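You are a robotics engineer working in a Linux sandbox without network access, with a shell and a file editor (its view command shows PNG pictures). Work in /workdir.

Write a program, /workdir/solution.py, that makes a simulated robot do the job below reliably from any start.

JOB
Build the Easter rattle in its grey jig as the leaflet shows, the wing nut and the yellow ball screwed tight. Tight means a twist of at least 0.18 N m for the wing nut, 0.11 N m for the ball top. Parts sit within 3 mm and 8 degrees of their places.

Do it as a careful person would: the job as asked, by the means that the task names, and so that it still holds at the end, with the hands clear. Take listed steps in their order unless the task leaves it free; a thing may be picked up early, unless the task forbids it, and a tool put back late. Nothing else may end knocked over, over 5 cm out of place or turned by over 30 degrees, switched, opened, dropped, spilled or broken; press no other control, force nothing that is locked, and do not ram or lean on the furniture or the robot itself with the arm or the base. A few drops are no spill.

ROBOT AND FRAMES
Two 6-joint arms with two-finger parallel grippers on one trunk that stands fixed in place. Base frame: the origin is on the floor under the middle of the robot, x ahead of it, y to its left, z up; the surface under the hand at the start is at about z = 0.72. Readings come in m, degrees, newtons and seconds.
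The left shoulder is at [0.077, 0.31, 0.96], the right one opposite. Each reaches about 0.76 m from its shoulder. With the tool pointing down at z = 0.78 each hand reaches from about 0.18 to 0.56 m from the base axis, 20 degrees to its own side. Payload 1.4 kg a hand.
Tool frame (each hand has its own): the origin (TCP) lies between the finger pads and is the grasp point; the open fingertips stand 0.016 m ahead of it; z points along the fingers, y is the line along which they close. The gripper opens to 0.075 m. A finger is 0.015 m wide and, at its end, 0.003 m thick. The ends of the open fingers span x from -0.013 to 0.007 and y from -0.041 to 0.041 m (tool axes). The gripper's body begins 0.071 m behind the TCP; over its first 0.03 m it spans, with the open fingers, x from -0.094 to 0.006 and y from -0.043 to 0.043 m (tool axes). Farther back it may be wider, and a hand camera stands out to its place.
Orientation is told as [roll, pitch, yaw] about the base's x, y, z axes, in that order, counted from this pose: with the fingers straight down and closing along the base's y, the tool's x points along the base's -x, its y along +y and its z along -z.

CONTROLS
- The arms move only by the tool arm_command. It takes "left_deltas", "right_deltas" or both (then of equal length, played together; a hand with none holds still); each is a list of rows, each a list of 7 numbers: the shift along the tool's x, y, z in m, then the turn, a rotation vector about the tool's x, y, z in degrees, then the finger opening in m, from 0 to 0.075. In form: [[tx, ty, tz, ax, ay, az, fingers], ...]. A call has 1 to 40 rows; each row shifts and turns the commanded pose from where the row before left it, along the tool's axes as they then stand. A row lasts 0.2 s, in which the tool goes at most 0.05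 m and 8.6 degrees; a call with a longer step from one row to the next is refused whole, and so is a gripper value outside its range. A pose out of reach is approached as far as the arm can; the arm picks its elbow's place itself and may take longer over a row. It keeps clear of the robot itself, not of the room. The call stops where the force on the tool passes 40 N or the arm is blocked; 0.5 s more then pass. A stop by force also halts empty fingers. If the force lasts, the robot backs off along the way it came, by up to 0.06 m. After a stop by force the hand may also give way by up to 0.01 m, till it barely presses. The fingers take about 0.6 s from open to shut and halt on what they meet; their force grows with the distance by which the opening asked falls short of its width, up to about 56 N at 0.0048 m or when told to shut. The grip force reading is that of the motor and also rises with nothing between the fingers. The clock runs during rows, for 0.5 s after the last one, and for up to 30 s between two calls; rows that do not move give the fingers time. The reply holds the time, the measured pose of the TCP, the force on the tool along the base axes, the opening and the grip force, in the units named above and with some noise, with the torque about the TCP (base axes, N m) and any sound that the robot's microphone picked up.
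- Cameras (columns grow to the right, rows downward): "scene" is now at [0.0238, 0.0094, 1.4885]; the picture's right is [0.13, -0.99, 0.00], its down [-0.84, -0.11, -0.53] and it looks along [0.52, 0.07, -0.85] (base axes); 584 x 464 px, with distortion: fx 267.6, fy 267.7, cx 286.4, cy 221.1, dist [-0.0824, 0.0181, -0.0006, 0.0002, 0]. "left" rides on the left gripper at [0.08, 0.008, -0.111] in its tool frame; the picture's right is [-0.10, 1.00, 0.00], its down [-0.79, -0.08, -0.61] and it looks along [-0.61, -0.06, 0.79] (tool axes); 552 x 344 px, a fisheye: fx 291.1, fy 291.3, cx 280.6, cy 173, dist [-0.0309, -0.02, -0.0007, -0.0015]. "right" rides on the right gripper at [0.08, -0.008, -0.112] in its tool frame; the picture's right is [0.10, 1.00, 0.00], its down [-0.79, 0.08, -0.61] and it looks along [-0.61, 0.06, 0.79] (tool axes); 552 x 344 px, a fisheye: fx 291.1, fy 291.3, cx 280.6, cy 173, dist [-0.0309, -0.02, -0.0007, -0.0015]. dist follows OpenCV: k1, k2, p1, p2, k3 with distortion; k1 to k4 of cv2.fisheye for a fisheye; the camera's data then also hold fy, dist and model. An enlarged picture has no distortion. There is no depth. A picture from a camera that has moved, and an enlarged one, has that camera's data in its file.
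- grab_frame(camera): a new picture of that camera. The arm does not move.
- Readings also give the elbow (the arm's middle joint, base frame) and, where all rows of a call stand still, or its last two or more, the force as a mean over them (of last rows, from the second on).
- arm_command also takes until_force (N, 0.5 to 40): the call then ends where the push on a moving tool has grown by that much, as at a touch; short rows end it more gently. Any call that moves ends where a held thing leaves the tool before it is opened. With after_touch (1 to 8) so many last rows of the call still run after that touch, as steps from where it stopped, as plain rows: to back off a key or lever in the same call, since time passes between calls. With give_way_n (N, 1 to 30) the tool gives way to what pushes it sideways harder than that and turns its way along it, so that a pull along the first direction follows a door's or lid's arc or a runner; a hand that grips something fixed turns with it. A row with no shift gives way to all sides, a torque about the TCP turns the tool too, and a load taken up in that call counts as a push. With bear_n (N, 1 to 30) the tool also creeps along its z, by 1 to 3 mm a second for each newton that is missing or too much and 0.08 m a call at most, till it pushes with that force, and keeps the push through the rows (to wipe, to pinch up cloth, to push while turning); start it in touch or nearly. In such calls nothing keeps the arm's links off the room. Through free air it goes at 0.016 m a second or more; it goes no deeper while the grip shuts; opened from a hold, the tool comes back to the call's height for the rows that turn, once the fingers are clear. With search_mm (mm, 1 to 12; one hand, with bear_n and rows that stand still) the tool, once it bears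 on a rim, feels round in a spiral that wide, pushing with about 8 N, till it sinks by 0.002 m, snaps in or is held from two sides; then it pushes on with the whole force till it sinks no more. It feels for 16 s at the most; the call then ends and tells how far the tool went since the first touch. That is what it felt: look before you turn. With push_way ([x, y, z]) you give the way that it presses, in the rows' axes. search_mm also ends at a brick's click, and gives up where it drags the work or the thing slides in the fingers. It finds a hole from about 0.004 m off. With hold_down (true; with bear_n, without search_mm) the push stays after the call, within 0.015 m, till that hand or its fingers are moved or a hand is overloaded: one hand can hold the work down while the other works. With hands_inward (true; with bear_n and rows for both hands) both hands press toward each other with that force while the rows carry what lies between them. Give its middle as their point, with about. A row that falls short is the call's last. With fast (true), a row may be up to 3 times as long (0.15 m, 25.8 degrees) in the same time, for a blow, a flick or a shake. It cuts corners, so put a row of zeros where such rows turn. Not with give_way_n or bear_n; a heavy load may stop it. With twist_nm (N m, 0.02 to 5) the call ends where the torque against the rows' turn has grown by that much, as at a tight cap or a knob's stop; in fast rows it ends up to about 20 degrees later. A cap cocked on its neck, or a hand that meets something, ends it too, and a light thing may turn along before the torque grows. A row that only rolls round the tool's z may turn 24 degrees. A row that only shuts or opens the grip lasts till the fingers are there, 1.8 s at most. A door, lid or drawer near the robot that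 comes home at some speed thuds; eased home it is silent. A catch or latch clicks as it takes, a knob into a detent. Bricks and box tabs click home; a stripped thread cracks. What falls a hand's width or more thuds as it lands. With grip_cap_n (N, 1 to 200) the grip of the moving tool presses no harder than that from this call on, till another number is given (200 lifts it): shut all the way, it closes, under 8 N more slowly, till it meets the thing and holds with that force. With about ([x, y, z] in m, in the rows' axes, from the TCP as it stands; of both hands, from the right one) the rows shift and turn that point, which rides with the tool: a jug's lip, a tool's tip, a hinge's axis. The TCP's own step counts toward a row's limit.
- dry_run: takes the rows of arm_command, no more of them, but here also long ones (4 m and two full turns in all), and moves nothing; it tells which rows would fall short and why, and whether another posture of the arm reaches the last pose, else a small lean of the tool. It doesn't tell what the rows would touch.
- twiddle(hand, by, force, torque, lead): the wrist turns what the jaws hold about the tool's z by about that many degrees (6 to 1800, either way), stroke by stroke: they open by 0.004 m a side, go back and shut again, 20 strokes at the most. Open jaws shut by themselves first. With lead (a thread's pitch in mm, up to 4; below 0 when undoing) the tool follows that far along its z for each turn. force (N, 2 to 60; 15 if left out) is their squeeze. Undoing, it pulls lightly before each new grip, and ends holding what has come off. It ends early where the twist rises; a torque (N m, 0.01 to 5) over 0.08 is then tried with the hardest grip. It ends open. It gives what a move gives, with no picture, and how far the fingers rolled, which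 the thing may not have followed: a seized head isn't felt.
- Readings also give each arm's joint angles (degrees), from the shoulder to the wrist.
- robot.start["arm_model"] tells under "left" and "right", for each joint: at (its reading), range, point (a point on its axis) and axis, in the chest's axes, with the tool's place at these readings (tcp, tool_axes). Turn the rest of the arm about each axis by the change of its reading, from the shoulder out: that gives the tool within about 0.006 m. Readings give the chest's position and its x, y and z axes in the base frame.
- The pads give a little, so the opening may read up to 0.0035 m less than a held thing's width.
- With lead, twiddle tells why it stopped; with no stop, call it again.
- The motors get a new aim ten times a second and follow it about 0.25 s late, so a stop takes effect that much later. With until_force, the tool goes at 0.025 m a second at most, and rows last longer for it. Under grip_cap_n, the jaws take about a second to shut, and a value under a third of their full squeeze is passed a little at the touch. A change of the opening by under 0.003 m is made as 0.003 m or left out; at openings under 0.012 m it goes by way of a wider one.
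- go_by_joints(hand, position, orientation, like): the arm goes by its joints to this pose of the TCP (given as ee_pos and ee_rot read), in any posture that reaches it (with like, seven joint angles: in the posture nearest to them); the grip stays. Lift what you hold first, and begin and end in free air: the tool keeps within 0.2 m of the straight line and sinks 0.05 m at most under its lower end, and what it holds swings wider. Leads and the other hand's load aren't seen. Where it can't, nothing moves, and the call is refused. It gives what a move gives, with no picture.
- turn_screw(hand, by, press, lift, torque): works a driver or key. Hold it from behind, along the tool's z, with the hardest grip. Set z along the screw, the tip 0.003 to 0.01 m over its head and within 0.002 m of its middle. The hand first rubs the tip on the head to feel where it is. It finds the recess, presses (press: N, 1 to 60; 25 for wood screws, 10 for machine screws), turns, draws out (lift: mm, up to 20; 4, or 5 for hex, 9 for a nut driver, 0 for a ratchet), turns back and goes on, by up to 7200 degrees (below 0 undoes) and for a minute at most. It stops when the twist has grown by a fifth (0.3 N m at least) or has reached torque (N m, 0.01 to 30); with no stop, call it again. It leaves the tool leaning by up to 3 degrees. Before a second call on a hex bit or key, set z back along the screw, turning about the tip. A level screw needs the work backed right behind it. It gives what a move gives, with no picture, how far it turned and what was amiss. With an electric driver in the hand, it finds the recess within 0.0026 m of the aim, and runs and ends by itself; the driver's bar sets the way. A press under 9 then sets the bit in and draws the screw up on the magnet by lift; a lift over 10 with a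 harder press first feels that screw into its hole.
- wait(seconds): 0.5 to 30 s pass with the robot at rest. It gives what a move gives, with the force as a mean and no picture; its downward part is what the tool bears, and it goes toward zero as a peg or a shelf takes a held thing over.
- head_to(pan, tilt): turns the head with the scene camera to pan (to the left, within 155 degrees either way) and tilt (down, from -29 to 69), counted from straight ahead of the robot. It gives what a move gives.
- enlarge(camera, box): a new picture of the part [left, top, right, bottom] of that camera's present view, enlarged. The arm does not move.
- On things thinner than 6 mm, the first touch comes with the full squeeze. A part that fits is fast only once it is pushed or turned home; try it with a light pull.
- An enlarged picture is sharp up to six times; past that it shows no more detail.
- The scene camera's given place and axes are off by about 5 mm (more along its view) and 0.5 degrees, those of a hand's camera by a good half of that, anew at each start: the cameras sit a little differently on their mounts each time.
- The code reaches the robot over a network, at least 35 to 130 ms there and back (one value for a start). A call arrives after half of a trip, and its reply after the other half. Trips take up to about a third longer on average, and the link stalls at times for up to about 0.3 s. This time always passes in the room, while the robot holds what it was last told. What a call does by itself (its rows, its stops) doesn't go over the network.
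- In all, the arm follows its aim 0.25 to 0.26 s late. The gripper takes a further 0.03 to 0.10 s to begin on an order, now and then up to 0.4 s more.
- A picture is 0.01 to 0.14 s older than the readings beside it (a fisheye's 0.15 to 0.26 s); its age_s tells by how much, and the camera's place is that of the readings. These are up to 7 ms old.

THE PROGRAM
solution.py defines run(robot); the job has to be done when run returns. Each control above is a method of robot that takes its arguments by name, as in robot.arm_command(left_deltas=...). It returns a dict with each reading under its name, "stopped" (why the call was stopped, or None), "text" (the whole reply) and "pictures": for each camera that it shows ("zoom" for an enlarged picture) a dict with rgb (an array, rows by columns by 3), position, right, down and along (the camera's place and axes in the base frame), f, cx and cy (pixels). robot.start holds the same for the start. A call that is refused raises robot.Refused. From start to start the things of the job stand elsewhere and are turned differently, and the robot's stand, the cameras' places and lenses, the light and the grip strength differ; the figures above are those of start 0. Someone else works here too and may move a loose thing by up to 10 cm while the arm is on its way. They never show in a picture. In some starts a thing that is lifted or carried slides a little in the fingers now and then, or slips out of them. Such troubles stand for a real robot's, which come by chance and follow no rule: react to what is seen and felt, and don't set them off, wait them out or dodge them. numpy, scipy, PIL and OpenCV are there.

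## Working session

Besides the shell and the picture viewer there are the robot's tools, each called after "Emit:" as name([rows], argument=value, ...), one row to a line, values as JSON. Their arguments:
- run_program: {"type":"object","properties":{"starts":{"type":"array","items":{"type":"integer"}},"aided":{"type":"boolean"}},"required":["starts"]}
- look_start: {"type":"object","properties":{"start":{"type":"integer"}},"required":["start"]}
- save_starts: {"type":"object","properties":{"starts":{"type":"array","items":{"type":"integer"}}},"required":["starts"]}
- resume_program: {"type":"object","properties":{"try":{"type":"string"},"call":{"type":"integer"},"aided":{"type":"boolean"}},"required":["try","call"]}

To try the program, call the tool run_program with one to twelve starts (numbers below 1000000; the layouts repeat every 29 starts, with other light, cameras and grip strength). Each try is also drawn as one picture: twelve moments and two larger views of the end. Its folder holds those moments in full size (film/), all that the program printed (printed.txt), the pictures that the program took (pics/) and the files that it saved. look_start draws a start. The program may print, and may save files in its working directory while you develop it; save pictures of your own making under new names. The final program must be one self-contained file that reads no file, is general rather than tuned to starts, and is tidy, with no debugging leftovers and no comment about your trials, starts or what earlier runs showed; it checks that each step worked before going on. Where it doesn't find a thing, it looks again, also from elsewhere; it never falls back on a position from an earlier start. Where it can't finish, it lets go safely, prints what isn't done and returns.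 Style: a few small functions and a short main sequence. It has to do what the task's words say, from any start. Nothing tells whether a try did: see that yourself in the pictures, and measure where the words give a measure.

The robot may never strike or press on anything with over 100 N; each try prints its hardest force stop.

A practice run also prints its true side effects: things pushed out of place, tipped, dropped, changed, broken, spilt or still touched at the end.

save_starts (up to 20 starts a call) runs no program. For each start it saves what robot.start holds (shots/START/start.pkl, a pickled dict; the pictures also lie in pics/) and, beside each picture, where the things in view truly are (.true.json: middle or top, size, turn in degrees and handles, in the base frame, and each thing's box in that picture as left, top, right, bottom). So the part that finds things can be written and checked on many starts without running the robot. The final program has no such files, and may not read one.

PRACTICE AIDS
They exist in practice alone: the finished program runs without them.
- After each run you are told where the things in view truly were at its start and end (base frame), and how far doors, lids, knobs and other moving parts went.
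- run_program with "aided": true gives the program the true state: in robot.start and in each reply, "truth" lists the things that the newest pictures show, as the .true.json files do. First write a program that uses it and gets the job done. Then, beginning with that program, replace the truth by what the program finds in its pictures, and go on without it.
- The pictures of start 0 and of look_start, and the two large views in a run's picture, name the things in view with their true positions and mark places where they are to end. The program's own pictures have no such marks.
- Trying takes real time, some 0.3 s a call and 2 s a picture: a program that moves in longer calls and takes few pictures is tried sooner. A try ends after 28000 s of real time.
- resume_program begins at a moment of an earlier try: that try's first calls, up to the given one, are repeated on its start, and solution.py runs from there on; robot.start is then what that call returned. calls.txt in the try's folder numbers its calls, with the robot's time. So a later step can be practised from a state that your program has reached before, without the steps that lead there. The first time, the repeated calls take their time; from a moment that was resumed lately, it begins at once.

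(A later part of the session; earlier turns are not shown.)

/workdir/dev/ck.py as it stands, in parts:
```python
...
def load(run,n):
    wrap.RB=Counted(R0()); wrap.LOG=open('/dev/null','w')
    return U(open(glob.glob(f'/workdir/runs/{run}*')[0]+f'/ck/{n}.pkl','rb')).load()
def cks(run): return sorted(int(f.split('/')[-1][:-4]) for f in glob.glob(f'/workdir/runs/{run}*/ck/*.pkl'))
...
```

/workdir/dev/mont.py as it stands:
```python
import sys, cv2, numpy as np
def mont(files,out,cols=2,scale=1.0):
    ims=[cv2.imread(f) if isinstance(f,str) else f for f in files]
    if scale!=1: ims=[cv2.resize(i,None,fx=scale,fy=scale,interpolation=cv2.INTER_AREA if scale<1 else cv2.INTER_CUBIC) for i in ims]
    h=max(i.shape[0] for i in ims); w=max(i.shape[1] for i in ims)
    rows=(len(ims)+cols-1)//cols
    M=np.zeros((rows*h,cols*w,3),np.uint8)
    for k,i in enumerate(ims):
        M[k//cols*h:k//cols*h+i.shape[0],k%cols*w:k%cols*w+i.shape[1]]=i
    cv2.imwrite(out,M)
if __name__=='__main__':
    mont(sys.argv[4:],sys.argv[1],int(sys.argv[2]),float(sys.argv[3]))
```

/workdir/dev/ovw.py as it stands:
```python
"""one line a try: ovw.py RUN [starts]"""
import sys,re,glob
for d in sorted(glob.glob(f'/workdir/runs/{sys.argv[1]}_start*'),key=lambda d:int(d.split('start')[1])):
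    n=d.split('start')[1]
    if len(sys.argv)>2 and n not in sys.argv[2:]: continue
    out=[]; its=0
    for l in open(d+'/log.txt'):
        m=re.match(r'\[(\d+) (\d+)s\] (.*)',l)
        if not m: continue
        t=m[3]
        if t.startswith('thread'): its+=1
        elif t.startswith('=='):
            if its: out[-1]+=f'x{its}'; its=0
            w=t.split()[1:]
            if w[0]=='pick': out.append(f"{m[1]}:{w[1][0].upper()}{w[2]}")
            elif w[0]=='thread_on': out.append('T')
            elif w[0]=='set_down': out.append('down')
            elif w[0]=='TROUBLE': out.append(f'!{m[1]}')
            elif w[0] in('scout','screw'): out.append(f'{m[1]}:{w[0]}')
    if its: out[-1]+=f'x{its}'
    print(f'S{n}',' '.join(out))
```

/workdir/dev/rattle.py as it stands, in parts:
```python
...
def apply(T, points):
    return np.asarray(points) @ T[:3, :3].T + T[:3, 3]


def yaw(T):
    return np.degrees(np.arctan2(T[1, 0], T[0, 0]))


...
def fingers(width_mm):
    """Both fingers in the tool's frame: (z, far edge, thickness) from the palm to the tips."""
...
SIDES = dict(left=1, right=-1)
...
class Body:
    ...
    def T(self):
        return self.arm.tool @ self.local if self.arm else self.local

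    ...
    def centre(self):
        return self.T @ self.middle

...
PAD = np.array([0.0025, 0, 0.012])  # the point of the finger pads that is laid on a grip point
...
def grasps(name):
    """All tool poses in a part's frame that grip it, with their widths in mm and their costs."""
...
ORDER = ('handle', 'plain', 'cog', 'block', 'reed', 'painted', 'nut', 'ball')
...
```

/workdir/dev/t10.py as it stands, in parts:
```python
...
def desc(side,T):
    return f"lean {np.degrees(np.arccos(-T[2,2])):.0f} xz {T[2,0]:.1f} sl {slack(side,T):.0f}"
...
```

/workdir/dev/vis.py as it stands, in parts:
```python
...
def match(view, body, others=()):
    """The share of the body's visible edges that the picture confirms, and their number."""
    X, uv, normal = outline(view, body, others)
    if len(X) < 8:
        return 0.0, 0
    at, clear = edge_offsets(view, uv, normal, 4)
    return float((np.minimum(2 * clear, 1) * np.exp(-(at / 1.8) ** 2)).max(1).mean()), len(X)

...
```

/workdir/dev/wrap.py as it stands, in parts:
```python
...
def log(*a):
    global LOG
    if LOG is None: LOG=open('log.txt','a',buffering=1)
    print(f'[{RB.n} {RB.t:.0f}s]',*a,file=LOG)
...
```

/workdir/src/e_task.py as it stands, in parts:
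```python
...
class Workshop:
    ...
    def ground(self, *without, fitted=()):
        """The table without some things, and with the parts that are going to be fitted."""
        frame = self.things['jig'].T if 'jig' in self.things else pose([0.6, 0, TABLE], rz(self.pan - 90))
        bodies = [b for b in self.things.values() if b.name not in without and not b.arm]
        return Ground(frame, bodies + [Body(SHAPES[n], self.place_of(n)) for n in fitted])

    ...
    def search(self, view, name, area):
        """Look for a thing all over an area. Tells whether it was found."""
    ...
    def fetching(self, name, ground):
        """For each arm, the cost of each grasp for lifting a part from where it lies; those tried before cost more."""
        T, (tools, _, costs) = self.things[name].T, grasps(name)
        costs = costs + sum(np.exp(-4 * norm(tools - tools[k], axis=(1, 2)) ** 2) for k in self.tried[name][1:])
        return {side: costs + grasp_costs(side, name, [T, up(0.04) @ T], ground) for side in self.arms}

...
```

```bash
cd /workdir; cp -r src src_v030; cd dev; python ovw.py 030 2>&1 | cut -c1-420 | head -60
```

```text
S0 16:scout 16:Rhandle Tx22 108:Lplain down 136:Lplain Tx17 215:Lcog Tx24 313:Lblock Tx12 374:Rreed down 410:Lreed Tx13 479:Lpainted Tx13 547:Lnut 553:Lnut down 580:Rnut 587:Lnut 605:scout !613 !625 633:Lnut down 662:Rnut 670:Rnut !685
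S1 16:scout 16:Lhandle Tx23 112:Lplain down 137:Lplain Tx19 220:Lcog Tx21 309:Lblock Tx22 400:Lreed Tx16 474:Lpainted Tx45 634:Lnut down 665:Lnut 671:scout 679:Lnut Tx29 795:screw 1152:Lball Tx11 1213:screw
S2 16:scout 16:Lhandle Tx24 114:Lplain Tx14 181:Lcog Tx16 254:Rblock Tx21 345:Rreed Tx10 401:Lpainted Tx16 478:Lnut down 502:Lnut Tx10 557:screw 997:Rball Tx8 1048:screw
S3 16:scout 16:Lhandle Tx23 110:Lplain 114:Lplain Tx19 199:Lcog Tx25 299:Rblock Tx19 384:Rreed down 415:Lreed Tx17 496:Lpainted down 521:Lpainted Tx8 571:Lnut down 601:Rnut Tx13 671:screw 1058:Lball Tx4 1098:screw
S4 16:scout 16:Rhandle Tx22 107:Lplain Tx13 174:Lcog Tx27 280:Lblock down 308:Rblock T !326 337:Lblock Tx10 392:Rreed Tx15 466:Lpainted down 497:Lpainted Tx25 597:Rnut down 631:Rnut Tx8 680:screw 1066:Lball Tx8 1120:screw
S5 16:scout 16:Lhandle Tx21 105:Lplain down 131:Lplain Tx21 220:Lcog Tx27 329:Lblock Tx22 420:Rreed down 453:Lreed Tx13 525:Lpainted Tx23 619:Lnut down 645:Lnut Tx3 680:screw 1152:Lball 1158:scout 1165:Lball Tx11 1226:screw
S6 16:scout 16:Rhandle Tx15 86:Lplain Tx12 154:Lcog Tx16 230:Lblock down 258:Rblock !273 284:Rblock Tx27 390:Rreed Tx14 458:Lpainted Tx17 !537 !548
S8 16:scout 16:Lball down 41:Lhandle Tx23 138:Lplain Tx14 205:Lcog Tx23 300:Lblock Tx14 367:Lreed Tx18 448:Lpainted Tx19 530:Lnut down 558:Lnut Tx4 595:screw 962:Lball Tx8 1011:screw
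S9 16:scout 16:Rhandle Tx24 113:Lplain down !130 149:scout !191 211:scout !255
S10 16:scout 16:Rhandle Tx21 105:Lplain down 133:Rplain Tx20 221:Lcog Tx25 324:Rblock Tx24 424:Rreed Tx11 484:Lpainted Tx10 542:Lnut down 567:Rnut Tx11 632:screw 1033:Lball Tx11 1094:screw
S12 16:scout 16:Lhandle Tx27 122:Lplain down 146:Lplain Tx14 213:Lcog Tx28 322:Lblock down 347:Rblock Tx18 430:Rreed Tx10 487:Lpainted down 515:Lpainted Tx7 561:Lnut down 589:Lnut Tx7 635:screw 1065:Rball Tx3 1099:screw
S13 16:scout 16:Rhandle Tx19 98:Rplain down 123:Rplain Tx19 209:Rcog Tx21 299:Rblock Tx22 393:Rreed Tx14 461:Rpainted Tx18 554:scout !558 !569 !577
```

```bash
cd /workdir; awk -F'[][ ]' '$2>=545' runs/030_start0/log.txt | cut -c1-210 | head -170
```

```text
[545 604s]    l 2 at [509.5 111.8 878.5] lead [ 0.7 -0.   4.1 -0.2 -0.4  0. ] F [-0.1  0.5 -0.4] M [-1. -4.  0.] w52.0 g0   
[546 604s]   look f600 handle 0.68 0.5/0.4; painted 0.91 0.4/2.0
[547 604s]   lookH f1380 jig 0.67 0.1/0.1; plain 0.87 0.1/0.0; block 0.89 0.1/0.0; cog! 0.35 0.1/0.0; painted 0.76 0.4/1.0
[547 604s] inspect painted 3.3 0.9 [ 0.4 -0.4 -2.4 -0.1 -2.   0.2] true [0.515, 0.041, 0.837] -90.0 0
[547 604s] CHECKPOINT 547 step
[547 604s] CHECKPOINT 547 step
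[547 604s] == plan nut
[547 604s] == pick left nut 2109
[548 608s]    l 2 at [508.3 111.7 904.2] lead [ 0.7 -0.1  2.6 -0.3 -0.5  0. ] F [-1.1  0.3 -1.3] M [-2. -4.  0.] w49.0 g0   
[549 613s]    l 20 at [565.5 181.3 898. ] lead [ 0.9  1.2  1.1 -0.  -0.2  0.2] F [ 1.  -1.4  0.3] M [-3.  3. -1.] w49.0 g0   
[550 615s]    l 5 at [569.8 180.1 817.5] lead [-1.2  2.  -4.7  0.2  0.6  0.2] F [ 1.6 -0.1  1. ] M [2. 4. 0.] w49.0 g0   
[551 615s]   round fingers 0.56 0.1/0.1; jig 0.57 4.9/1.4; nut 0.71 1.0/0.7
[552 618s]    l 3 at [568.5 180.6 778.6] lead [ 0.2  1.6 -5.6  0.1  0.5  0.2] F [-1.8  1.1  0.7] M [-3.  0. -4.] w36.8 g0   
[553 618s]   look f1210 fingers 0.51 0.1/0.2; nut 0.74 0.9/2.6
[553 618s] CHECKPOINT 553 step
[553 618s] == plan nut
[553 618s] == pick left nut 1964
[554 622s]    l 6 at [567.6 180.3 899.6] lead [-0.1  0.6 -3.   0.1  0.3  0.1] F [-2.2  0.   0. ] M [ 0.  0. -2.] w52.0 g0   
[555 625s]    l 9 at [570.1 183.5 815.6] lead [-1.7  0.5 -4.7  0.1  0.3  0. ] F [-0.9  0.9  0.8] M [ 5. -2.  0.] w52.0 g0   
[556 626s]    l 1 at [570.2 183.5 815.7] lead [-1.8  0.5 -4.8  0.1  0.3  0. ] F [-0.3  0.6  0. ] M [ 0. -3.  2.] w52.0 g0   
[557 626s]   round fingers 0.63 0.1/0.1; jig 0.63 2.5/0.8; nut 0.67 1.0/0.1
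[558 628s]    l 3 at [569.8 184.2 771.2] lead [ 0.5 -0.7  1.1 -0.  -0.3 -0.1] F [-9.7  0.7  1.8] M [ 5. -5.  7.] w39.8 g0   
[559 628s]   look f1186 fingers 0.55 0.3/0.3; nut* 0.76(0.64) 5.8/0.8
[560 630s]    l 1 at [572.6 182.3 755. ] lead [ 0.2  0.2  0.3  0.3 -0.   0. ] F [-12.8   3.1   1.5] M [-4. -4.  3.] w39.8 g0   
[561 630s]   look f1100 fingers 0.71 0.2/0.2; nut* 0.73(0.11) 5.1/1.7
[562 633s]    l 1 at [570.5 182.3 741.3] lead [-0.7  0.3 -3.2 -0.1  0.4 -0.2] F [-3.7  0.4 -0.1] M [ 0. -2.  3.] w39.8 g0   
[563 634s]    l 1 at [571.1 182.7 737.9] lead [-1.8  0.1 -3.8 -0.1  0.4 -0.1] F [ 3.1 -0.2  1.1] M [1. 7. 0.] w39.8 g0   
[564 635s]    l 1 at [571.  182.4 738. ] lead [-2.6  0.3 -4.4 -0.   0.5 -0.1] F [ 3.6 -0.8  1. ] M [-3.  2.  0.] w39.8 g0   
[565 636s]    l 1 at [570.9 182.4 738. ] lead [-3.4  0.5 -5.   0.1  0.7 -0. ] F [ 3.  -0.5  1.4] M [ 0.  7. -2.] w39.8 g0   
[566 637s]    l 1 at [570.8 182.2 737.9] lead [-4.1  0.8 -5.6  0.1  0.9 -0. ] F [ 2.7 -2.   1.9] M [-4.  8. -2.] w39.8 g0   
[567 638s]    l 0 at [570.  182.4 737.9] lead [-3.3  0.6 -5.6  0.2  0.7 -0.1] F [-0.9  0.   0.5] M [ 2. -2.  1.] w26.5 g56   
[568 640s]    l 2 at [568.7 182.2 769.8] lead [ 1.4  0.2  3.1 -0.1 -0.2  0.1] F [ 2.5 -0.2 -0.5] M [ 0. -2. -4.] w26.5 g56   
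[568 640s] CHECKPOINT 568 picked
[568 640s] == set_down left 
[569 642s]    l 3 at [568.1 182.1 821.2] lead [-1.9  0.7 -1.8  0.1  0.5  0. ] F [-2.2  0.5 -0.2] M [ 0. -3.  1.] w26.5 g56   
[570 647s]    l 19 at [386.  152.6 906.6] lead [ 0.3 -1.5  1.1 -0.1 -0.5  0.2] F [ 1.3  0.2 -0.3] M [ 0.  6. -3.] w26.5 g57   
[571 649s]    l 8 at [387.  149.9 764.5] lead [-0.7  1.3 -1.6  0.2  0.   0.1] F [-4.   2.   2.2] M [ 0.  0. -4.] w26.5 g56   
[572 649s]   round fingers 0.61 0.2/0.1; nut 0.77 1.6/0.6; jig 0.75 2.1/0.5; rest 0.74 2.0/0.3; ball 0.96 1.1/0.0
[573 651s]    l 1 at [386.  150.7 749.8] lead [-0.3  1.  -0.5  0.3 -0.2 -0.2] F [ 0.8  0.6 -0.3] M [1. 2. 0.] w26.5 g56   
[574 651s]   look f938 nut 0.78 0.4/0.5
[575 651s]   lookH f1459 jig 0.50 0.1/0.1; nut 0.58 0.6/0.1
[576 653s]    l 1 at [386.6 150.2 741.5] lead [-0.7  1.6 -1.6  0.3  0.  -0.1] F [ 0.2 -0.2  0.9] M [3. 1. 2.] w26.5 g56   
[577 654s]    l 1 at [386.4 150.9 739.6] lead [-0.9  2.1 -2.4  0.3  0.  -0.2] F [-0.1  0.2  0.7] M [2. 2. 0.] w26.5 g56   
[578 655s]    l 1 at [386.5 150.7 739.6] lead [-0.1  0.2 -1.   0.  -0.   0. ] F [-1.4 -0.6  0.2] M [1. 5. 0.] w26.5 g56   
[579 656s]    l 0 at [388.5 149.8 739.7] lead [-2.1  1.1 -1.1  0.2  0.4 -0. ] F [ 0.2 -0.2  0.8] M [10. 12. -4.] w39.3 g0   
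[580 658s]    l 2 at [387.6 150.3 766.6] lead [ 0.9 -0.4  3.  -0.1 -0.5  0. ] F [ 2.2  0.1 -1.6] M [-1.  1. -2.] w39.6 g0   
[580 658s] CHECKPOINT 580 step
[580 658s] == plan nut
[580 658s] == pick right nut 817
[581 662s]    l 8 at [386.  150.9 904.8] lead [ 1.6 -0.6  2.6 -0.1 -0.1  0.1] F [ 1.1  0.8 -0.7] M [ 2.  0. -2.] w39.6 g0   
[582 667s]    l 21 at [190.  515.6 969. ] lead [-0.5 -1.7  1.  -0.3 -0.3 -0.2] F [1.8 1.3 0.1] M [4. 1. 0.] w39.6 g0   
[583 668s]    l 1 at [190.  515.6 969. ] lead [-0.5 -1.7  1.  -0.3 -0.3 -0.2] F [0.8 0.8 0.1] M [ 2.  0. -2.] w39.6 g0   
[584 669s]    r 1 at [ 217.5 -496.   968.6] lead [-0.2 -0.3  0.  -0.1 -0.1 -0.1] F [-0.5  0.5 -1. ] M [-1. -2. -3.] w57.3 g0   
[585 677s]    r 25 at [381.1 146.  908.4] lead [-0.4 -0.7 -1.4 -0.3  0.  -0.2] F [-1.1 -2.7 -0.4] M [ 3. -1.  4.] w57.3 g0   
[586 679s]    r 5 at [382.4 146.2 828.4] lead [-1.6 -0.9 -3.9 -0.4  0.1 -0. ] F [-0.1 -0.4  1.5] M [ 0. -2.  1.] w57.3 g0   
[587 679s]   round fingers 0.61 0.1/0.1; jig 0.74 3.0/0.4; nut* 0.67(0.48) 2.8/17.9; rest 0.79 4.0/0.6
[587 679s] CHECKPOINT 587 step
[587 679s] == plan nut
[587 679s] == pick left nut 1245
[588 684s]    r 4 at [379.  146.7 902.2] lead [ 1.1  0.7  5.1  0.3 -0.2 -0. ] F [ 0.5  0.4 -0.2] M [ 1.  0. -2.] w57.3 g0   
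[589 692s]    r 25 at [ 216.1 -495.9  971.3] lead [ 0.6  1.1 -1.3  0.2 -0.4  0.2] F [1.9 0.4 0.8] M [-1.  0. -3.] w57.3 g0   
[590 693s]    r 1 at [ 216.1 -495.9  971.3] lead [ 0.6  1.1 -1.3  0.2 -0.4  0.2] F [ 1.5 -1.1 -0.2] M [0. 1. 0.] w57.3 g0   
[591 694s]    l 1 at [190.1 515.6 968.8] lead [-0.1  0.1  0.2 -0.  -0.1  0. ] F [ 0.8  0.6 -0.8] M [-1.  2. -3.] w56.6 g0   
[592 699s]    l 21 at [382.6 148.5 910.3] lead [ 1.6 -0.1 -1.6  0.4 -0.1  0.3] F [-0.8  0.3  0.7] M [ 2.  6. -5.] w56.6 g0   
[593 701s]    l 5 at [383.6 146.8 815.5] lead [ 0.6  1.7 -3.1  0.4  0.   0.2] F [-1.1  0.5  0.7] M [-2.  3. -1.] w56.6 g0   
[594 701s]   round fingers 0.63 0.2/0.1; jig 0.70 2.3/0.4; nut 0.67 1.0/0.5
[595 703s]    l 3 at [386.3 146.1 775.4] lead [-1.5  2.6 -2.2 -0.   0.3  0.3] F [-0.2  0.5 -2.5] M [ 2. -6. -6.] w44.4 g0   
[596 703s]   look f1209 fingers 0.65 0.3/0.3; nut 0.73 0.6/1.2
[597 706s]    l 2 at [385.6 147.2 754.2] lead [-1.   1.4 -1.2  0.2  0.2  0.4] F [ 0.2 -0.7  1.6] M [-4.  0. -3.] w44.4 g0   
[598 706s]   look f1110 fingers 0.69 0.2/0.2; nut 0.75 1.0/0.3
[599 708s]    l 1 at [386.  146.8 741. ] lead [-1.8  1.4 -1.9  0.2  0.2  0.3] F [-0.2  0.  -0.2] M [-4.  2. -2.] w44.4 g0   
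[600 709s]    l 1 at [384.9 147.9 739.2] lead [-2.1  1.4 -3.1  0.1  0.2  0.2] F [1.2 0.  2.7] M [-2.  3. -3.] w44.4 g0   
[601 710s]    l 1 at [385.  148.1 739. ] lead [-2.7  1.5 -3.7  0.1  0.2  0.1] F [ 0.3 -0.1  3.1] M [-4. -7. -2.] w44.4 g0   
[602 711s]    l 1 at [384.8 147.9 739. ] lead [-3.1  1.8 -4.3  0.3  0.3  0.2] F [ 1.8 -0.5  2.2] M [-5. -5.  2.] w44.4 g0   
[603 712s]    l 1 at [384.9 148.3 738.9] lead [-3.6  1.7 -4.9  0.2  0.4  0.2] F [ 1.1 -0.5  2.8] M [ -8. -10.   3.] w44.4 g0   
[604 713s]    l 0 at [385.2 148.2 738.5] lead [-3.9  1.8 -4.5  0.3  0.5  0.2] F [0.9 0.6 2.6] M [7. 2. 0.] w11.7 g56   
[605 714s]    l 0 at [383.7 154.2 739.8] lead [-2.4 -4.2 -5.6 -0.9  0.3  0.1] F [0.4 1.6 2. ] M [ 8.  5. -1.] w43.7 g0   
[605 714s] == scout nut 
[606 717s]    l 9 at [381.8 155.5 906.6] lead [ 1.9 -1.3  2.7 -0.  -0.4  0.1] F [ 0.3  0.6 -1.4] M [ 4. -4. -1.] w43.7 g0   
[607 722s]    l 21 at [188.1 514.4 970. ] lead [ 1.3 -0.6 -0.  -0.  -0.1  0.1] F [ 0.7  0.  -0.5] M [1. 2. 4.] w43.7 g0   
[608 723s]    l 1 at [188.2 514.4 970. ] lead [ 1.2 -0.6 -0.  -0.  -0.1  0.1] F [ 0.4  0.2 -1. ] M [-1.  1.  3.] w43.7 g0   
[609 724s]    r 1 at [ 214.8 -495.1  971.4] lead [ 1.2 -0.7 -0.2 -0.1  0.2 -0. ] F [-1.   1.4 -0.1] M [-5. -3. -5.] w75.0 g0   
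[611 735s]    r 24 at [408.7  99.3 911.9] lead [-0.8 -0.5  0.   0.1  0.2  0.5] F [ 0.4 -0.3 -0.2] M [1. 4. 0.] w75.0 g0   
[612 736s]    r 3 at [407.6  98.1 864. ] lead [ 0.3  0.6  2.8  0.2 -0.   0.3] F [2.4 2.6 0.4] M [ 2.  1. -1.] w75.0 g0   
[613 736s]   round fingers 0.66 0.5/0.2; jig 0.63 3.1/1.5; rest 0.81 2.1/0.3
[613 736s] search nut 24.3 [ 0.   0.9 -0.5]
[613 736s] CHECKPOINT 613 step
[613 736s] == plan nut
[613 736s] == TROUBLE no grasp reaches the nut
[613 736s] CHECKPOINT 613 trouble
[613 736s] == recover
[613 736s] == survey
[614 742s]    r 3 at [408.5  96.3 911.8] lead [ 0.6  1.1  0.1 -0.1 -0.1 -0. ] F [-3.5 -4.1 -1.5] M [ 1. -1.  2.] w75.0 g0   
[616 752s]    r 24 at [ 218.3 -494.   969.7] lead [-1.6 -0.8  0.3 -0.3 -0.  -0.3] F [ 1.1 -0.4 -0.3] M [0. 0. 3.] w75.0 g0   
[617 753s]    r 1 at [ 218.3 -494.   969.6] lead [-1.6 -0.8  0.4 -0.3 -0.  -0.3] F [ 1.5 -0.5  0.1] M [ 0.  0. -2.] w75.0 g0   
[625 753s]   look head jig 0.69 0.0/0.1; handle 0.60 1.4/1.6; plain 0.80 0.1/0.1; cog 0.42 0.2/0.1; block 0.92 0.1/0.0; painted 0.83 1.3/0.1; ball 0.94 0.4/0.0; rack 0.84 0.8/0.1; rest 0.86 2.7/0.3; nut 0.73 0.
[625 753s] == plan nut
[625 753s] == TROUBLE no grasp reaches the nut
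[625 753s] CHECKPOINT 625 trouble
[625 753s] == recover
[625 753s] == survey
[633 753s]   look head jig 0.68 0.1/0.1; handle 0.69 0.6/1.2; plain 0.82 0.0/0.0; cog 0.41 0.1/0.1; block 0.92 0.0/0.1; painted 0.84 0.1/0.1; ball 0.95 0.0/0.0; rack 0.84 0.2/0.1; rest 0.86 0.1/0.0; nut 0.74 0.
[633 753s] == plan nut
[633 753s] == pick left nut 13
[634 763s]    l 1 at [188.3 514.6 969.8] lead [ 0.1 -0.1  0.1 -0.  -0.1 -0. ] F [ 0.4 -0.6  0.2] M [0. 4. 3.] w56.8 g0   
[635 772s]    l 22 at [393.8 148.4 908.9] lead [-0.4 -0.4 -2.1  0.1 -0.1 -0.1] F [-1.4  1.5  0.1] M [ 0.  2. -2.] w56.8 g0   
[636 774s]    l 5 at [394.7 146.2 813.4] lead [-1.4  1.7 -3.3  0.2 -0.   0. ] F [0.2 0.2 0.8] M [-2.  2. -2.] w56.8 g0   
[637 774s]   round fingers 0.66 0.1/0.1; jig 0.59 0.5/0.2; nut 0.67 0.4/1.9; ball 0.98 0.4/0.2
[638 776s]    l 3 at [394.  146.8 773.9] lead [-0.7  0.7 -2.2  0.3 -0.2  0.1] F [-0.1 -1.4  1. ] M [-2.  7.  1.] w44.9 g0   
[639 776s]   look f1129 fingers 0.74 0.2/0.2; nut 0.78 0.9/2.3
[640 778s]    l 2 at [392.9 146.9 752.8] lead [ 0.   0.5 -1.4  0.4  0.1  0.1] F [ 0.1 -0.4  0.1] M [-3.  2. -4.] w44.9 g0   
[641 778s]   look f1011 fingers 0.74 0.1/0.1; nut 0.84 0.3/0.1
[642 780s]    l 1 at [391.9 146.5 738.6] lead [ 1.   0.8 -1.1  0.3 -0.   0.1] F [-1.2  0.8  1.2] M [-1.  5.  1.] w44.9 g0   
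[643 781s]    l 1 at [392.4 147.2 737.5] lead [ 1.2  0.5 -2.4  0.2 -0.1  0. ] F [-1.9  1.   1.8] M [-1.  4.  2.] w44.9 g0   
[644 782s]    l 1 at [392.4 147.1 737.5] lead [ 1.5  0.7 -3.1  0.2 -0.1  0. ] F [-1.2  0.8  3.2] M [0. 7. 0.] w44.9 g0   
[645 783s]    l 1 at [392.7 147.6 737.5] lead [ 1.5  0.3 -3.7  0.3 -0.   0. ] F [-1.1  0.5  2. ] M [ 5. -1.  0.] w44.9 g0   
[646 784s]    l 1 at [392.6 147.4 737.4] lead [ 1.7  0.3 -4.4  0.2 -0.1  0. ] F [-1.4  0.8  2.9] M [5. 9. 5.] w44.9 g0   
[647 786s]    l 0 at [394.7 146.7 737.4] lead [-0.4  0.9 -4.4  0.1  0.2  0.1] F [ 0.5 -0.5  2.9] M [-1. 10.  1.] w32.0 g56   
[648 788s]    l 2 at [393.  147.1 769.8] lead [ 1.7 -0.3  2.6 -0.2 -0.3  0.1] F [ 0.   1.2 -1.2] M [ 0. -1. -4.] w32.0 g56   
[649 788s]   look f924 nut 0.78 2.3/2.2
[649 788s] CHECKPOINT 649 picked
[649 788s] == set_down left 
[650 791s]    l 7 at [391.7 148.7 904. ] lead [ 1.2 -1.3  3.1 -0.  -0.4  0.1] F [-3.2  1.9 -1.6] M [ 0. -3.  3.] w32.0 g56   
[651 795s]    l 17 at [ 388.4 -120.7  882.8] lead [-0.3 -2.4  1.1 -0.   0.2 -0. ] F [-7.4  9.2 -1.7] M [-3. -6.  0.] w32.0 g56   
[652 797s]    l 6 at [ 388.9 -122.7  766.7] lead [-0.7 -0.5 -1.3 -0.   0.2 -0. ] F [ 0.  -0.7  0.3] M [7. 2. 2.] w32.0 g56   
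[653 797s]   round fingers 0.59 0.1/0.1; nut 0.76 0.1/0.1; rack 0.97 0.7/0.5
[654 799s]    l 1 at [ 388.5 -122.3  751.3] lead [-0.4 -0.8 -0.7 -0.4  0.3  0.1] F [-0.8  0.2 -1.2] M [-1. -2. -4.] w32.0 g56   
[655 799s]   look f976 nut 0.80 0.3/0.4
[656 799s]   lookH f1449 
[657 800s]    l 1 at [ 388.7 -123.6  742.6] lead [-0.6  0.2 -1.3 -0.1  0.4  0. ] F [-2.8  2.1  0.5] M [ 2.  1. -3.] w32.0 g56   
[658 802s]    l 1 at [ 389.2 -124.1  742. ] lead [-1.5  0.9 -3.4  0.1  0.5  0.1] F [-0.5 -0.3  0.6] M [-1.  1. -3.] w32.0 g56   
[659 803s]    l 1 at [ 388.8 -124.2  741. ] lead [-2.   1.5 -3.6  0.2  0.5  0.1] F [ 1.9 -1.3  1.7] M [11. -2.  1.] w32.0 g56   
[660 804s]    l 1 at [ 389.  -124.3  741.2] lead [-0.2  0.1 -1.2  0.   0.1 -0. ] F [-0.4  0.6 -0.4] M [4. 2. 1.] w32.0 g56   
[661 805s]    l 0 at [ 389.  -124.3  741.2] lead [-0.2  0.1 -1.2  0.   0.1 -0. ] F [-0.5  0.3  0.7] M [0. 0. 1.] w44.9 g0   
[662 806s]    l 2 at [ 387.6 -123.   766.7] lead [ 1.5 -1.2  4.5 -0.4 -0.3  0.1] F [ 0.4  0.5 -0.1] M [-3.  2.  0.] w44.9 g0   
[662 806s] CHECKPOINT 662 step
[662 806s] == plan nut
[662 806s] == pick right nut 817
[663 810s]    l 6 at [ 387.9 -122.5  883.6] lead [-0.6 -0.2 -1.4  0.3  0.2 -0. ] F [-2.8  5.  -1.4] M [-5. -3. -1.] w44.9 g0   
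[665 821s]    l 25 at [190.5 515.8 969.6] lead [-1.1 -2.   0.3  0.2  0.4  0.2] F [ 1.2  0.  -0.2] M [ 1. -3.  0.] w44.9 g0   
[666 822s]    l 1 at [190.5 515.7 969.6] lead [-1.1 -1.9  0.3  0.2  0.4  0.2] F [-0.6  0.7  1.2] M [-3.  1. -1.] w44.9 g0   
[667 823s]    r 1 at [ 218.7 -493.6  969.4] lead [-0.6 -0.4  0.1  0.   0.  -0.1] F [-0.1  0.3 -0.7] M [ 0. -1. -2.] w57.0 g0   
[668 830s]    r 18 at [ 386.7 -133.   908. ] lead [-0.4  0.8 -1.1  0.  -0.1  0.4] F [0.8 0.2 0.9] M [-3.  1. -3.] w57.0 g0   
[669 832s]    r 5 at [ 388.  -133.   826.4] lead [-1.7  0.7 -2.   0.1  0.   0.3] F [ 1.  -0.5  0.1] M [0. 0. 1.] w57.0 g0   
[670 832s]   round fingers 0.61 0.1/0.0; jig 0.69 4.3/0.5; nut* 0.78(0.52) 1.5/16.6; rest 0.81 0.6/0.1
[670 832s] CHECKPOINT 670 step
[670 832s] == plan nut
[670 832s] == pick right nut 1242
[671 836s]    r 5 at [ 388.2 -137.1  904.8] lead [ 0.9  2.1  2.4  0.2 -0.4  0.1] F [ 0.2  0.5 -0.9] M [-1. -4.  1.] w57.0 g0   
[672 840s]    r 13 at [ 388.6 -125.   909.9] lead [ 0.3  0.4 -1.5 -0.2  0.  -0.1] F [-0.7 -0.2  0. ] M [2. 2. 1.] w57.0 g0   
[673 842s]    r 5 at [ 389.5 -124.7  812.8] lead [-0.6 -0.  -2.6 -0.3  0.2  0. ] F [-1.4 -0.5 -0.8] M [ 7.  0. -4.] w57.0 g0   
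[674 842s]   round fingers 0.65 0.1/0.0; jig 0.45 2.8/0.4; nut 0.67 1.3/0.3
[675 845s]    r 2 at [ 389.7 -123.3  775.4] lead [-1.3 -1.9 -2.7 -0.4  0.3 -0.2] F [ 0.4 -0.2  0.4] M [ 0.  2. -1.] w43.9 g0   
[676 845s]   look f1276 fingers 0.54 0.4/0.4; nut 0.78 0.4/0.6
[677 848s]    r 2 at [ 389.5 -123.9  755.6] lead [-1.  -1.2 -3.1 -0.   0.3 -0.1] F [-0.9 -0.6  0.9] M [-1.  2.  1.] w43.9 g0   
[678 848s]   look f1167 fingers 0.67 0.2/0.2; nut 0.79 0.6/0.5
[679 849s]    r 1 at [ 390.  -123.9  741.3] lead [-1.7 -1.5 -2.9 -0.1  0.1 -0.1] F [-0.3 -0.4 -0.2] M [-2. -1.  0.] w43.9 g0   
[680 850s]    r 1 at [ 389.7 -124.1  739.5] lead [-2.5 -2.6 -4.9 -0.2  0.2 -0.1] F [-0.3 -0.1  3.1] M [ 0. -5.  4.] w43.9 g0   
[681 852s]    r 1 at [ 389.9 -124.   739.4] lead [-3.7 -3.6 -6.2 -0.2  0.2 -0.1] F [1.5 1.7 3.6] M [ -7. -14.   1.] w43.9 g0   
[682 852s]    r 1 at [ 389.8 -124.4  739.2] lead [-4.6 -4.2 -7.4 -0.4  0.6 -0.1] F [2.1 2.  4.2] M [ 2. -6.  6.] w43.9 g0   
[683 854s]    r 1 at [ 389.6 -124.4  739.2] lead [-5.4 -5.  -7.4 -0.5  0.9 -0.1] F [1.6 2.1 2.9] M [-3. -6.  1.] w43.9 g0   
[684 855s]    r 0 at [ 395.1 -122.8  747.9] lead [-11.   -6.6 -16.1  -1.2   2.4  -0.2] F [0.  1.6 5.9] M [ 4. -3. -1.] w12.2 g56   
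[685 856s]    r 0 at [ 389.9 -124.9  739.4] lead [0. 0. 0. 0. 0. 0.] F [ 0.3 -1.2  0.7] M [2. 2. 1.] w44.2 g0 stopped in row 1 (right hand): the force on the tool passed its limit at 40 N (the readings are from
[685 856s] == TROUBLE the right arm was stopped: stopped in row 1 (right hand): the force on the tool passed its limit at 40 N (the readings are from after the stop); the commanded pose is now the measured one
[685 856s] CHECKPOINT 685 trouble
[685 856s] == recover
[685 856s] == survey
[686 858s]    r 9 at [ 388.8 -126.   903.3] lead [ 1.1  1.2  4.4  0.2 -0.3  0. ] F [ 0.2  1.  -1.4] M [ 1.  1. -1.] w44.2 g0   
[687 866s]    r 20 at [ 216.5 -495.2  968.1] lead [ 0.1  0.3  1.9 -0.1 -0.1 -0.1] F [1.7 0.  1.1] M [ 1. -3. -2.] w44.2 g0   
[688 867s]    r 1 at [ 216.5 -495.2  968.1] lead [ 0.1  0.3  1.9 -0.1 -0.1 -0.1] F [1.  0.1 0.1] M [-1. -4.  2.] w44.2 g0   
```

```bash
cd /workdir/dev; cat ck.py; cat > t23.py <<'EOF'
from ck import *
import re,glob
from t10 import desc
G,Wd,C=grasps('nut')
for f in sorted(glob.glob('../runs/030_start*/log.txt')):
    run=f.split('/')[2]; L=open(f).read().split('\n')
    for i,l in enumerate(L):
        m=re.match(r'\[(\d+) .*== pick (\w+) nut (\d+)',l)
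        if m:
            n,side,k=int(m[1]),SIDES[m[2]],int(m[3]); w,x=load(run,n); T=w.things['nut'].T; t=T@G[k]
            nxt=[re.search(r'w[\d.]+ g5\d',q) for q in L[i+1:i+24]]; nxt=[q[0] for q in nxt if q][:1]
            c=apply(G[k],fingers(Wd[k]).corners); cw=apply(T,c); low=[c[s][cw[s,2].argmin()]*1000 for s in (c[:,0]<0,c[:,0]>0)]; lz=[cw[s,2].min()*1000-720 for s in (c[:,0]<0,c[:,0]>0)]
            print(run,n,k,'up',(T[2,:3]*100).round(),'pad',apply(G[k],PAD)*1000,'y',(G[k][:3,1]*100).round(),Wd[k],round(C[k],1),desc(side,t),nxt,'low',*low,np.array(lz))
EOF
python t23.py
```

```text
import wrap,glob,sys,pickle
from wrap import *
class R0: start=None; Refused=Exception
def load(run,n):
    wrap.RB=Counted(R0()); wrap.LOG=open('/dev/null','w')
    return U(open(glob.glob(f'/workdir/runs/{run}*')[0]+f'/ck/{n}.pkl','rb')).load()
def cks(run): return sorted(int(f.split('/')[-1][:-4]) for f in glob.glob(f'/workdir/runs/{run}*/ck/*.pkl'))
if __name__=='__main__':
  for run in sys.argv[1:]:
    for n in cks(run):
        w,x=load(run,n)
        for a in w.arms.values():
            if abs(a.read[1,3])<0.45: print(n,a.name[0],'tool-read',np.r_[(a.tool-a.read)[:3,3]*1000,np.degrees(rotvec(a.tool[:3,:3]@a.read[:3,:3].T))],'off',np.degrees(a.errors[:6]),'give',np.degrees(a.errors[7:11]),'base',a.errors[12:15]*1000,round(np.degrees(a.errors[15]),1),'cam',md(twist(inv(a.mount)@a.camera.local)),'jig',w.things['jig'].T[:3,3]*1000)
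def lk(run,n):
    """state before look n, the arm, and the view"""
    wrap.RB=Counted(R0()); wrap.LOG=open('/dev/null','w')
    w,side,jpg,f,c=U(open(glob.glob(f'/workdir/runs/{run}*')[0]+f'/lk/{n}.pkl','rb')).load()
    a=w.arms[side]; return w,a,View([dict(rgb=cv2.imdecode(np.frombuffer(jpg,np.uint8),1),f=f,cx=c[0],cy=c[1])],a.camera)
030_start0 547 2109 up [  2. 100.  -3.] pad [-0.85  0.    9.47] y [-50.  -0.  87.] 25 5.7 lean 15 xz -0.3 sl 30 ['w26.5 g56'] low [-5.85 -4.98 24.37] [ 7.96 -4.98  0.45] [1.55 2.61]
030_start0 553 1964 up [ -1. 100.   0.] pad [-2.27  0.   10.27] y [-71.  -0.  71.] 28 6.0 lean 10 xz -0.2 sl 12 ['w26.5 g56'] low [-9.47 -4.69 22.48] [12.18 -4.69  0.83] [2.34 2.11]
030_start0 580 817 up [  0. 100.   0.] pad [ 0.  0. 12.] y [-100.   -0.    0.] 33 0.0 lean 35 xz -0.6 sl 46 [] low [-19.4   -5.74  13.23] [16.22 -5.74 13.23] [1.76 1.76]
030_start0 587 1245 up [31. 95.  2.] pad [ 0.  0. 12.] y [-94.  34.   0.] 32 1.0 lean 14 xz -0.2 sl 52 ['w11.7 g56'] low [-16.47   0.7   15.12] [ 16.06 -11.14  15.12] [2.66 1.39]Traceback (most recent call last):
  File "/workdir/dev/t23.py", line 10, in <module>
    n,side,k=int(m[1]),SIDES[m[2]],int(m[3]); w,x=load(run,n); T=w.things['nut'].T; t=T@G[k]
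                                                  ~~~~^^^^^^^
  File "/workdir/dev/ck.py", line 6, in load
    return U(open(glob.glob(f'/workdir/runs/{run}*')[0]+f'/ck/{n}.pkl','rb')).load()
             ~~~~^^^^^^^^^^^^^^^^^^^^^^^^^^^^^^^^^^^^^^^^^^^^^^^^^^^^^^^^^^^
FileNotFoundError: [Errno 2] No such file or directory: '/workdir/runs/030_start0/ck/633.pkl'
```

```bash
cd /workdir/runs/030_start0/ov; python /workdir/dev/mont.py /tmp/m.png 3 0.8 0561.jpg 0574.jpg 0598.jpg 0641.jpg 0655.jpg 0678.jpg
```

```text
(no output)
```

View /tmp/m.png

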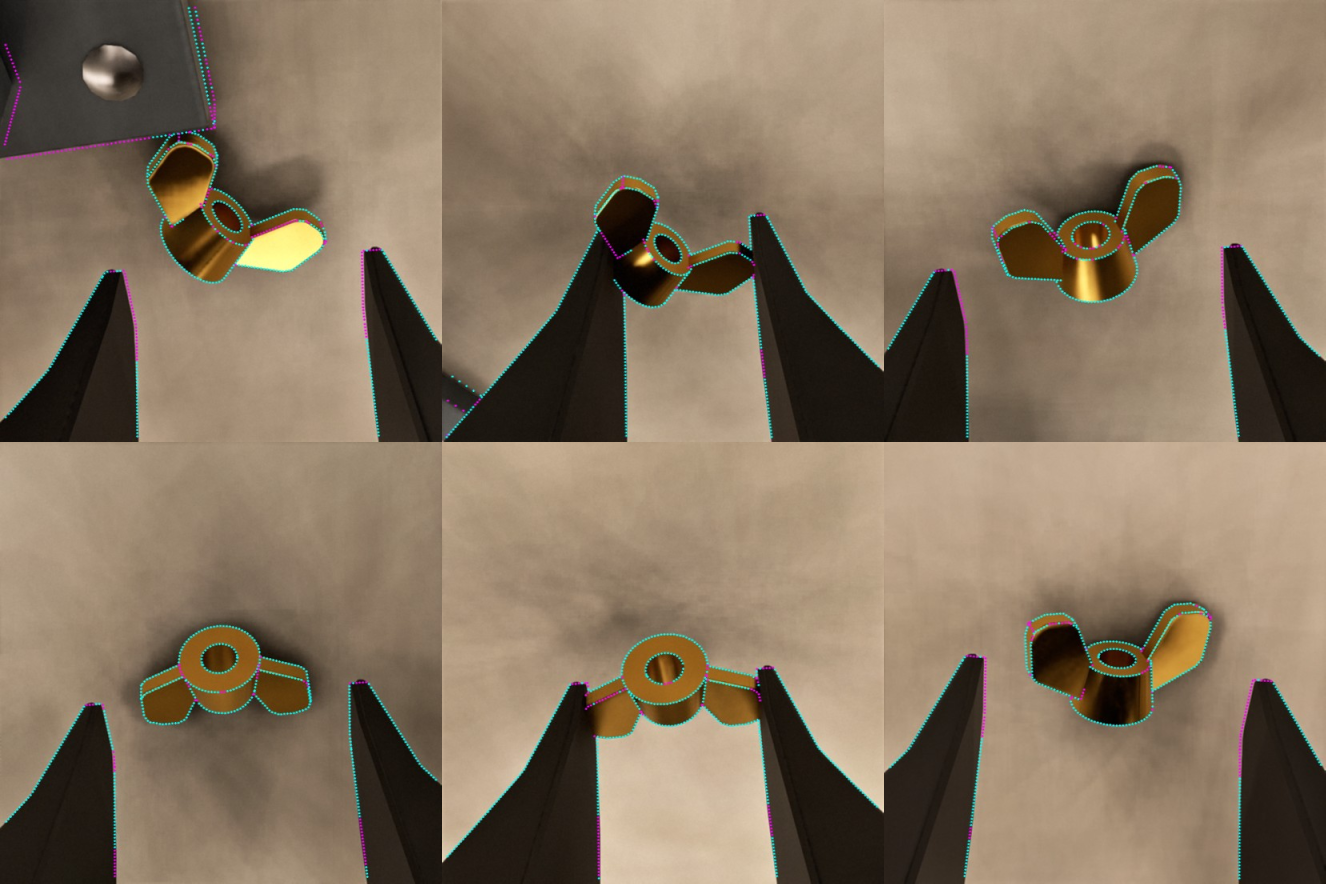

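```bash
cd /workdir/dev; cat t10.py; cat t16.py; cat > t24.py <<'EOF'
from ck import *
from t10 import desc
for run in ('030_start6','030_start13','030_start9','030_start0','030_start10'):
    n=cks(run)[0]; w,x=load(run,n)
    print(run,n,'nut' in w.things and (w.things['nut'].centre[:3,3]*1000,round(yaw(w.things['nut'].T))),'jig',w.things['jig'].T[:3,3]*1000)
    if 'nut' in w.things:
        for g in (w.ground('nut'),w.ground(*ORDER[:7],fitted=ORDER[:6])):
            f=w.fetching('nut',g); print('   ',{s:(round(c.min(),1),np.isfinite(c).sum()) for s,c in f.items()})
EOF
python t24.py; grep -h "search nut\|missing" ../runs/030_start{6,9,13}/log.txt | sed 's/look head.*missing/missing/' | cut -c1-100
```

```text
import time,pickle,sys
from rattle import *
import rattle as r, data
from t9 import Fake
np.set_printoptions(precision=2,suppress=True,linewidth=200)
F=pickle.load(open('/tmp/found2.pkl','rb'))
def world(n):
    rb=Fake(n); w=Workshop(rb)
    for k,T in F[n].items(): w.put(k,T,1,1)
    tr=data.truth(n)
    if 'nut' not in w.things: w.put('nut',data.true_pose('nut',tr['nut']),1,1)
    b=w.things['plain']; b.local[:3,3]+=np.array(tr['plain']['centre'])-b.centre[:3,3]
    return w
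def desc(side,T):
    return f"lean {np.degrees(np.arccos(-T[2,2])):.0f} xz {T[2,0]:.1f} sl {slack(side,T):.0f}"
def play(w,verbose=True):
    hops=0
    for _ in range(20):
        if len(w.done)==8: return hops
        t0=time.time(); nxt=ORDER[len(w.done)]
        for name in [*w.hemmed_in(),nxt]:
            p=w.plan(name)
            if p: break
        if not p: print('  ',name,'TROUBLE'); w.put(name,w.seats(name)[0],1,1); w.done.append(name); hops+=100; continue
        arm,k,T,seat=p
        G=grasps(name)[0][k]; P=w.things[name].T
        worst=min(slack(arm.side,P@G),slack(arm.side,T@G))
        if verbose and (not seat or worst<6 or verbose>1 or name in ('reed','nut')): print(f'   {name:8s}{arm.name:6s}',(apply(G,PAD)*1000).round(0),grasps(name)[1][k],'| pick',desc(arm.side,P@G),'| put',desc(arm.side,T@G),'SEAT' if seat else (inv(w.things['jig'].T)@T)[:2,3],'' if name==nxt else 'EARLY',f'{time.time()-t0:.1f}s')
        w.put(name,T,1,1)
        if seat: w.done.append(name)
        else: hops+=1
    print('   LOOP',nxt); return 1000
if __name__=='__main__':
  for n in (map(int,sys.argv[1:]) if len(sys.argv)>1 else data.LAY):
    w=world(n); print('layout',n,w.things['jig'].T[:2,3]); play(w)
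"""random layouts for the planner"""
from t10 import *
def rand_world(seed):
    g=np.random.default_rng(seed); n=g.choice([1,2,3,4,5,6,7,8,9,10,12,13]); w=world(n); J0=w.things['jig'].T.copy()
    J=pose([g.choice([.515,.515,.515,.565]),g.uniform(.07,.22),TABLE],rz(-90)) if n!=13 else J0
    for k in ('cog','block','nut','ball'): del w.things[k]
    for k,b in list(w.things.items()): w.put(k,J@inv(J0)@b.T,1,1)
    pts=lambda b: apply(b.T,thin(b.shape.cloud(.002),.004))[:,:2]
    for k in ('cog','block','nut','ball'):
        while True:
            T=resting(SHAPES[k],rz(g.uniform(0,360))@(FACING if k=='nut' else np.eye(3)),apply(J,[g.uniform(-.19,.35),g.uniform(-.19,.12),0]))
            c=pts(Body(SHAPES[k],T))
            if norm(c[:,None]-np.concatenate([pts(b) for b in w.things.values()])[None],axis=2).min()>0.016: break
        w.put(k,T,1,1)
    return w
if __name__=='__main__':
    import t11
    print({k:(len(grasps(k)[0]),np.unique(grasps(k)[1])) for k in ORDER})
    H=[]
    for seed in range(int(sys.argv[1]),int(sys.argv[2])):
        w=rand_world(seed); P={k:((inv(w.things['jig'].T)@b.centre)[:2,3]*1000).round() for k,b in w.things.items()}
        h=play(w,False); H.append(h)
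        if h>=100: print('seed',seed,w.things['jig'].T[:2,3],{k:P[k] for k in ('plain','cog','block','nut','ball')})
    print(H)
030_start6 29 (array([626.54,   3.05, 727.39]), -78) jig [510.13 124.19 720.  ]
    {1: (np.float64(inf), np.int64(0)), -1: (np.float64(inf), np.int64(0))}
    {1: (np.float64(inf), np.int64(0)), -1: (np.float64(inf), np.int64(0))}
030_start13 29 False jig [ 592.35 -213.82  720.  ]
030_start9 29 (array([633.33,  47.01, 727.53]), -128) jig [513.35  78.64 720.  ]
    {1: (np.float64(1.3), np.int64(7)), -1: (np.float64(9.2), np.int64(1))}
    {1: (np.float64(1.3), np.int64(6)), -1: (np.float64(inf), np.int64(0))}
030_start0 30 (array([570.21, 179.94, 727.5 ]), -140) jig [512.14 125.46 720.  ]
    {1: (np.float64(5.7), np.int64(14)), -1: (np.float64(inf), np.int64(0))}
    {1: (np.float64(5.7), np.int64(5)), -1: (np.float64(inf), np.int64(0))}
030_start10 30 (array([605.86, 111.98, 727.49]), -128) jig [517.62  65.24 720.  ]
    {1: (np.float64(0.2), np.int64(47)), -1: (np.float64(inf), np.int64(0))}
    {1: (np.float64(0.2), np.int64(34)), -1: (np.float64(inf), np.int64(0))}
[16 14s] search nut 41.3 [0. 1. 0.]
[16 14s]   missing set()
[284 317s]   missing set()
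[548 605s]   missing set()
[556 605s]   missing set()
[16 12s] search nut 29.5 [0. 1. 0.]
[16 12s]   missing set()
[141 155s]   missing {'plain'}
[149 155s]   missing {'plain'}
[203 285s]   missing {'plain'}
[211 285s]   missing {'plain'}
[267 429s]   missing {'plain'}
[16 14s] search nut 1.4 [0. 1. 0.]
[16 14s]   missing {'nut'}
[554 515s] search nut 1.6 [0. 1. 0.]
[554 515s]   missing {'nut'}
[558 528s] search nut 43.6 [0. 1. 0.]
[569 540s]   missing set()
[577 540s]   missing set()
[585 540s]   missing set()
```

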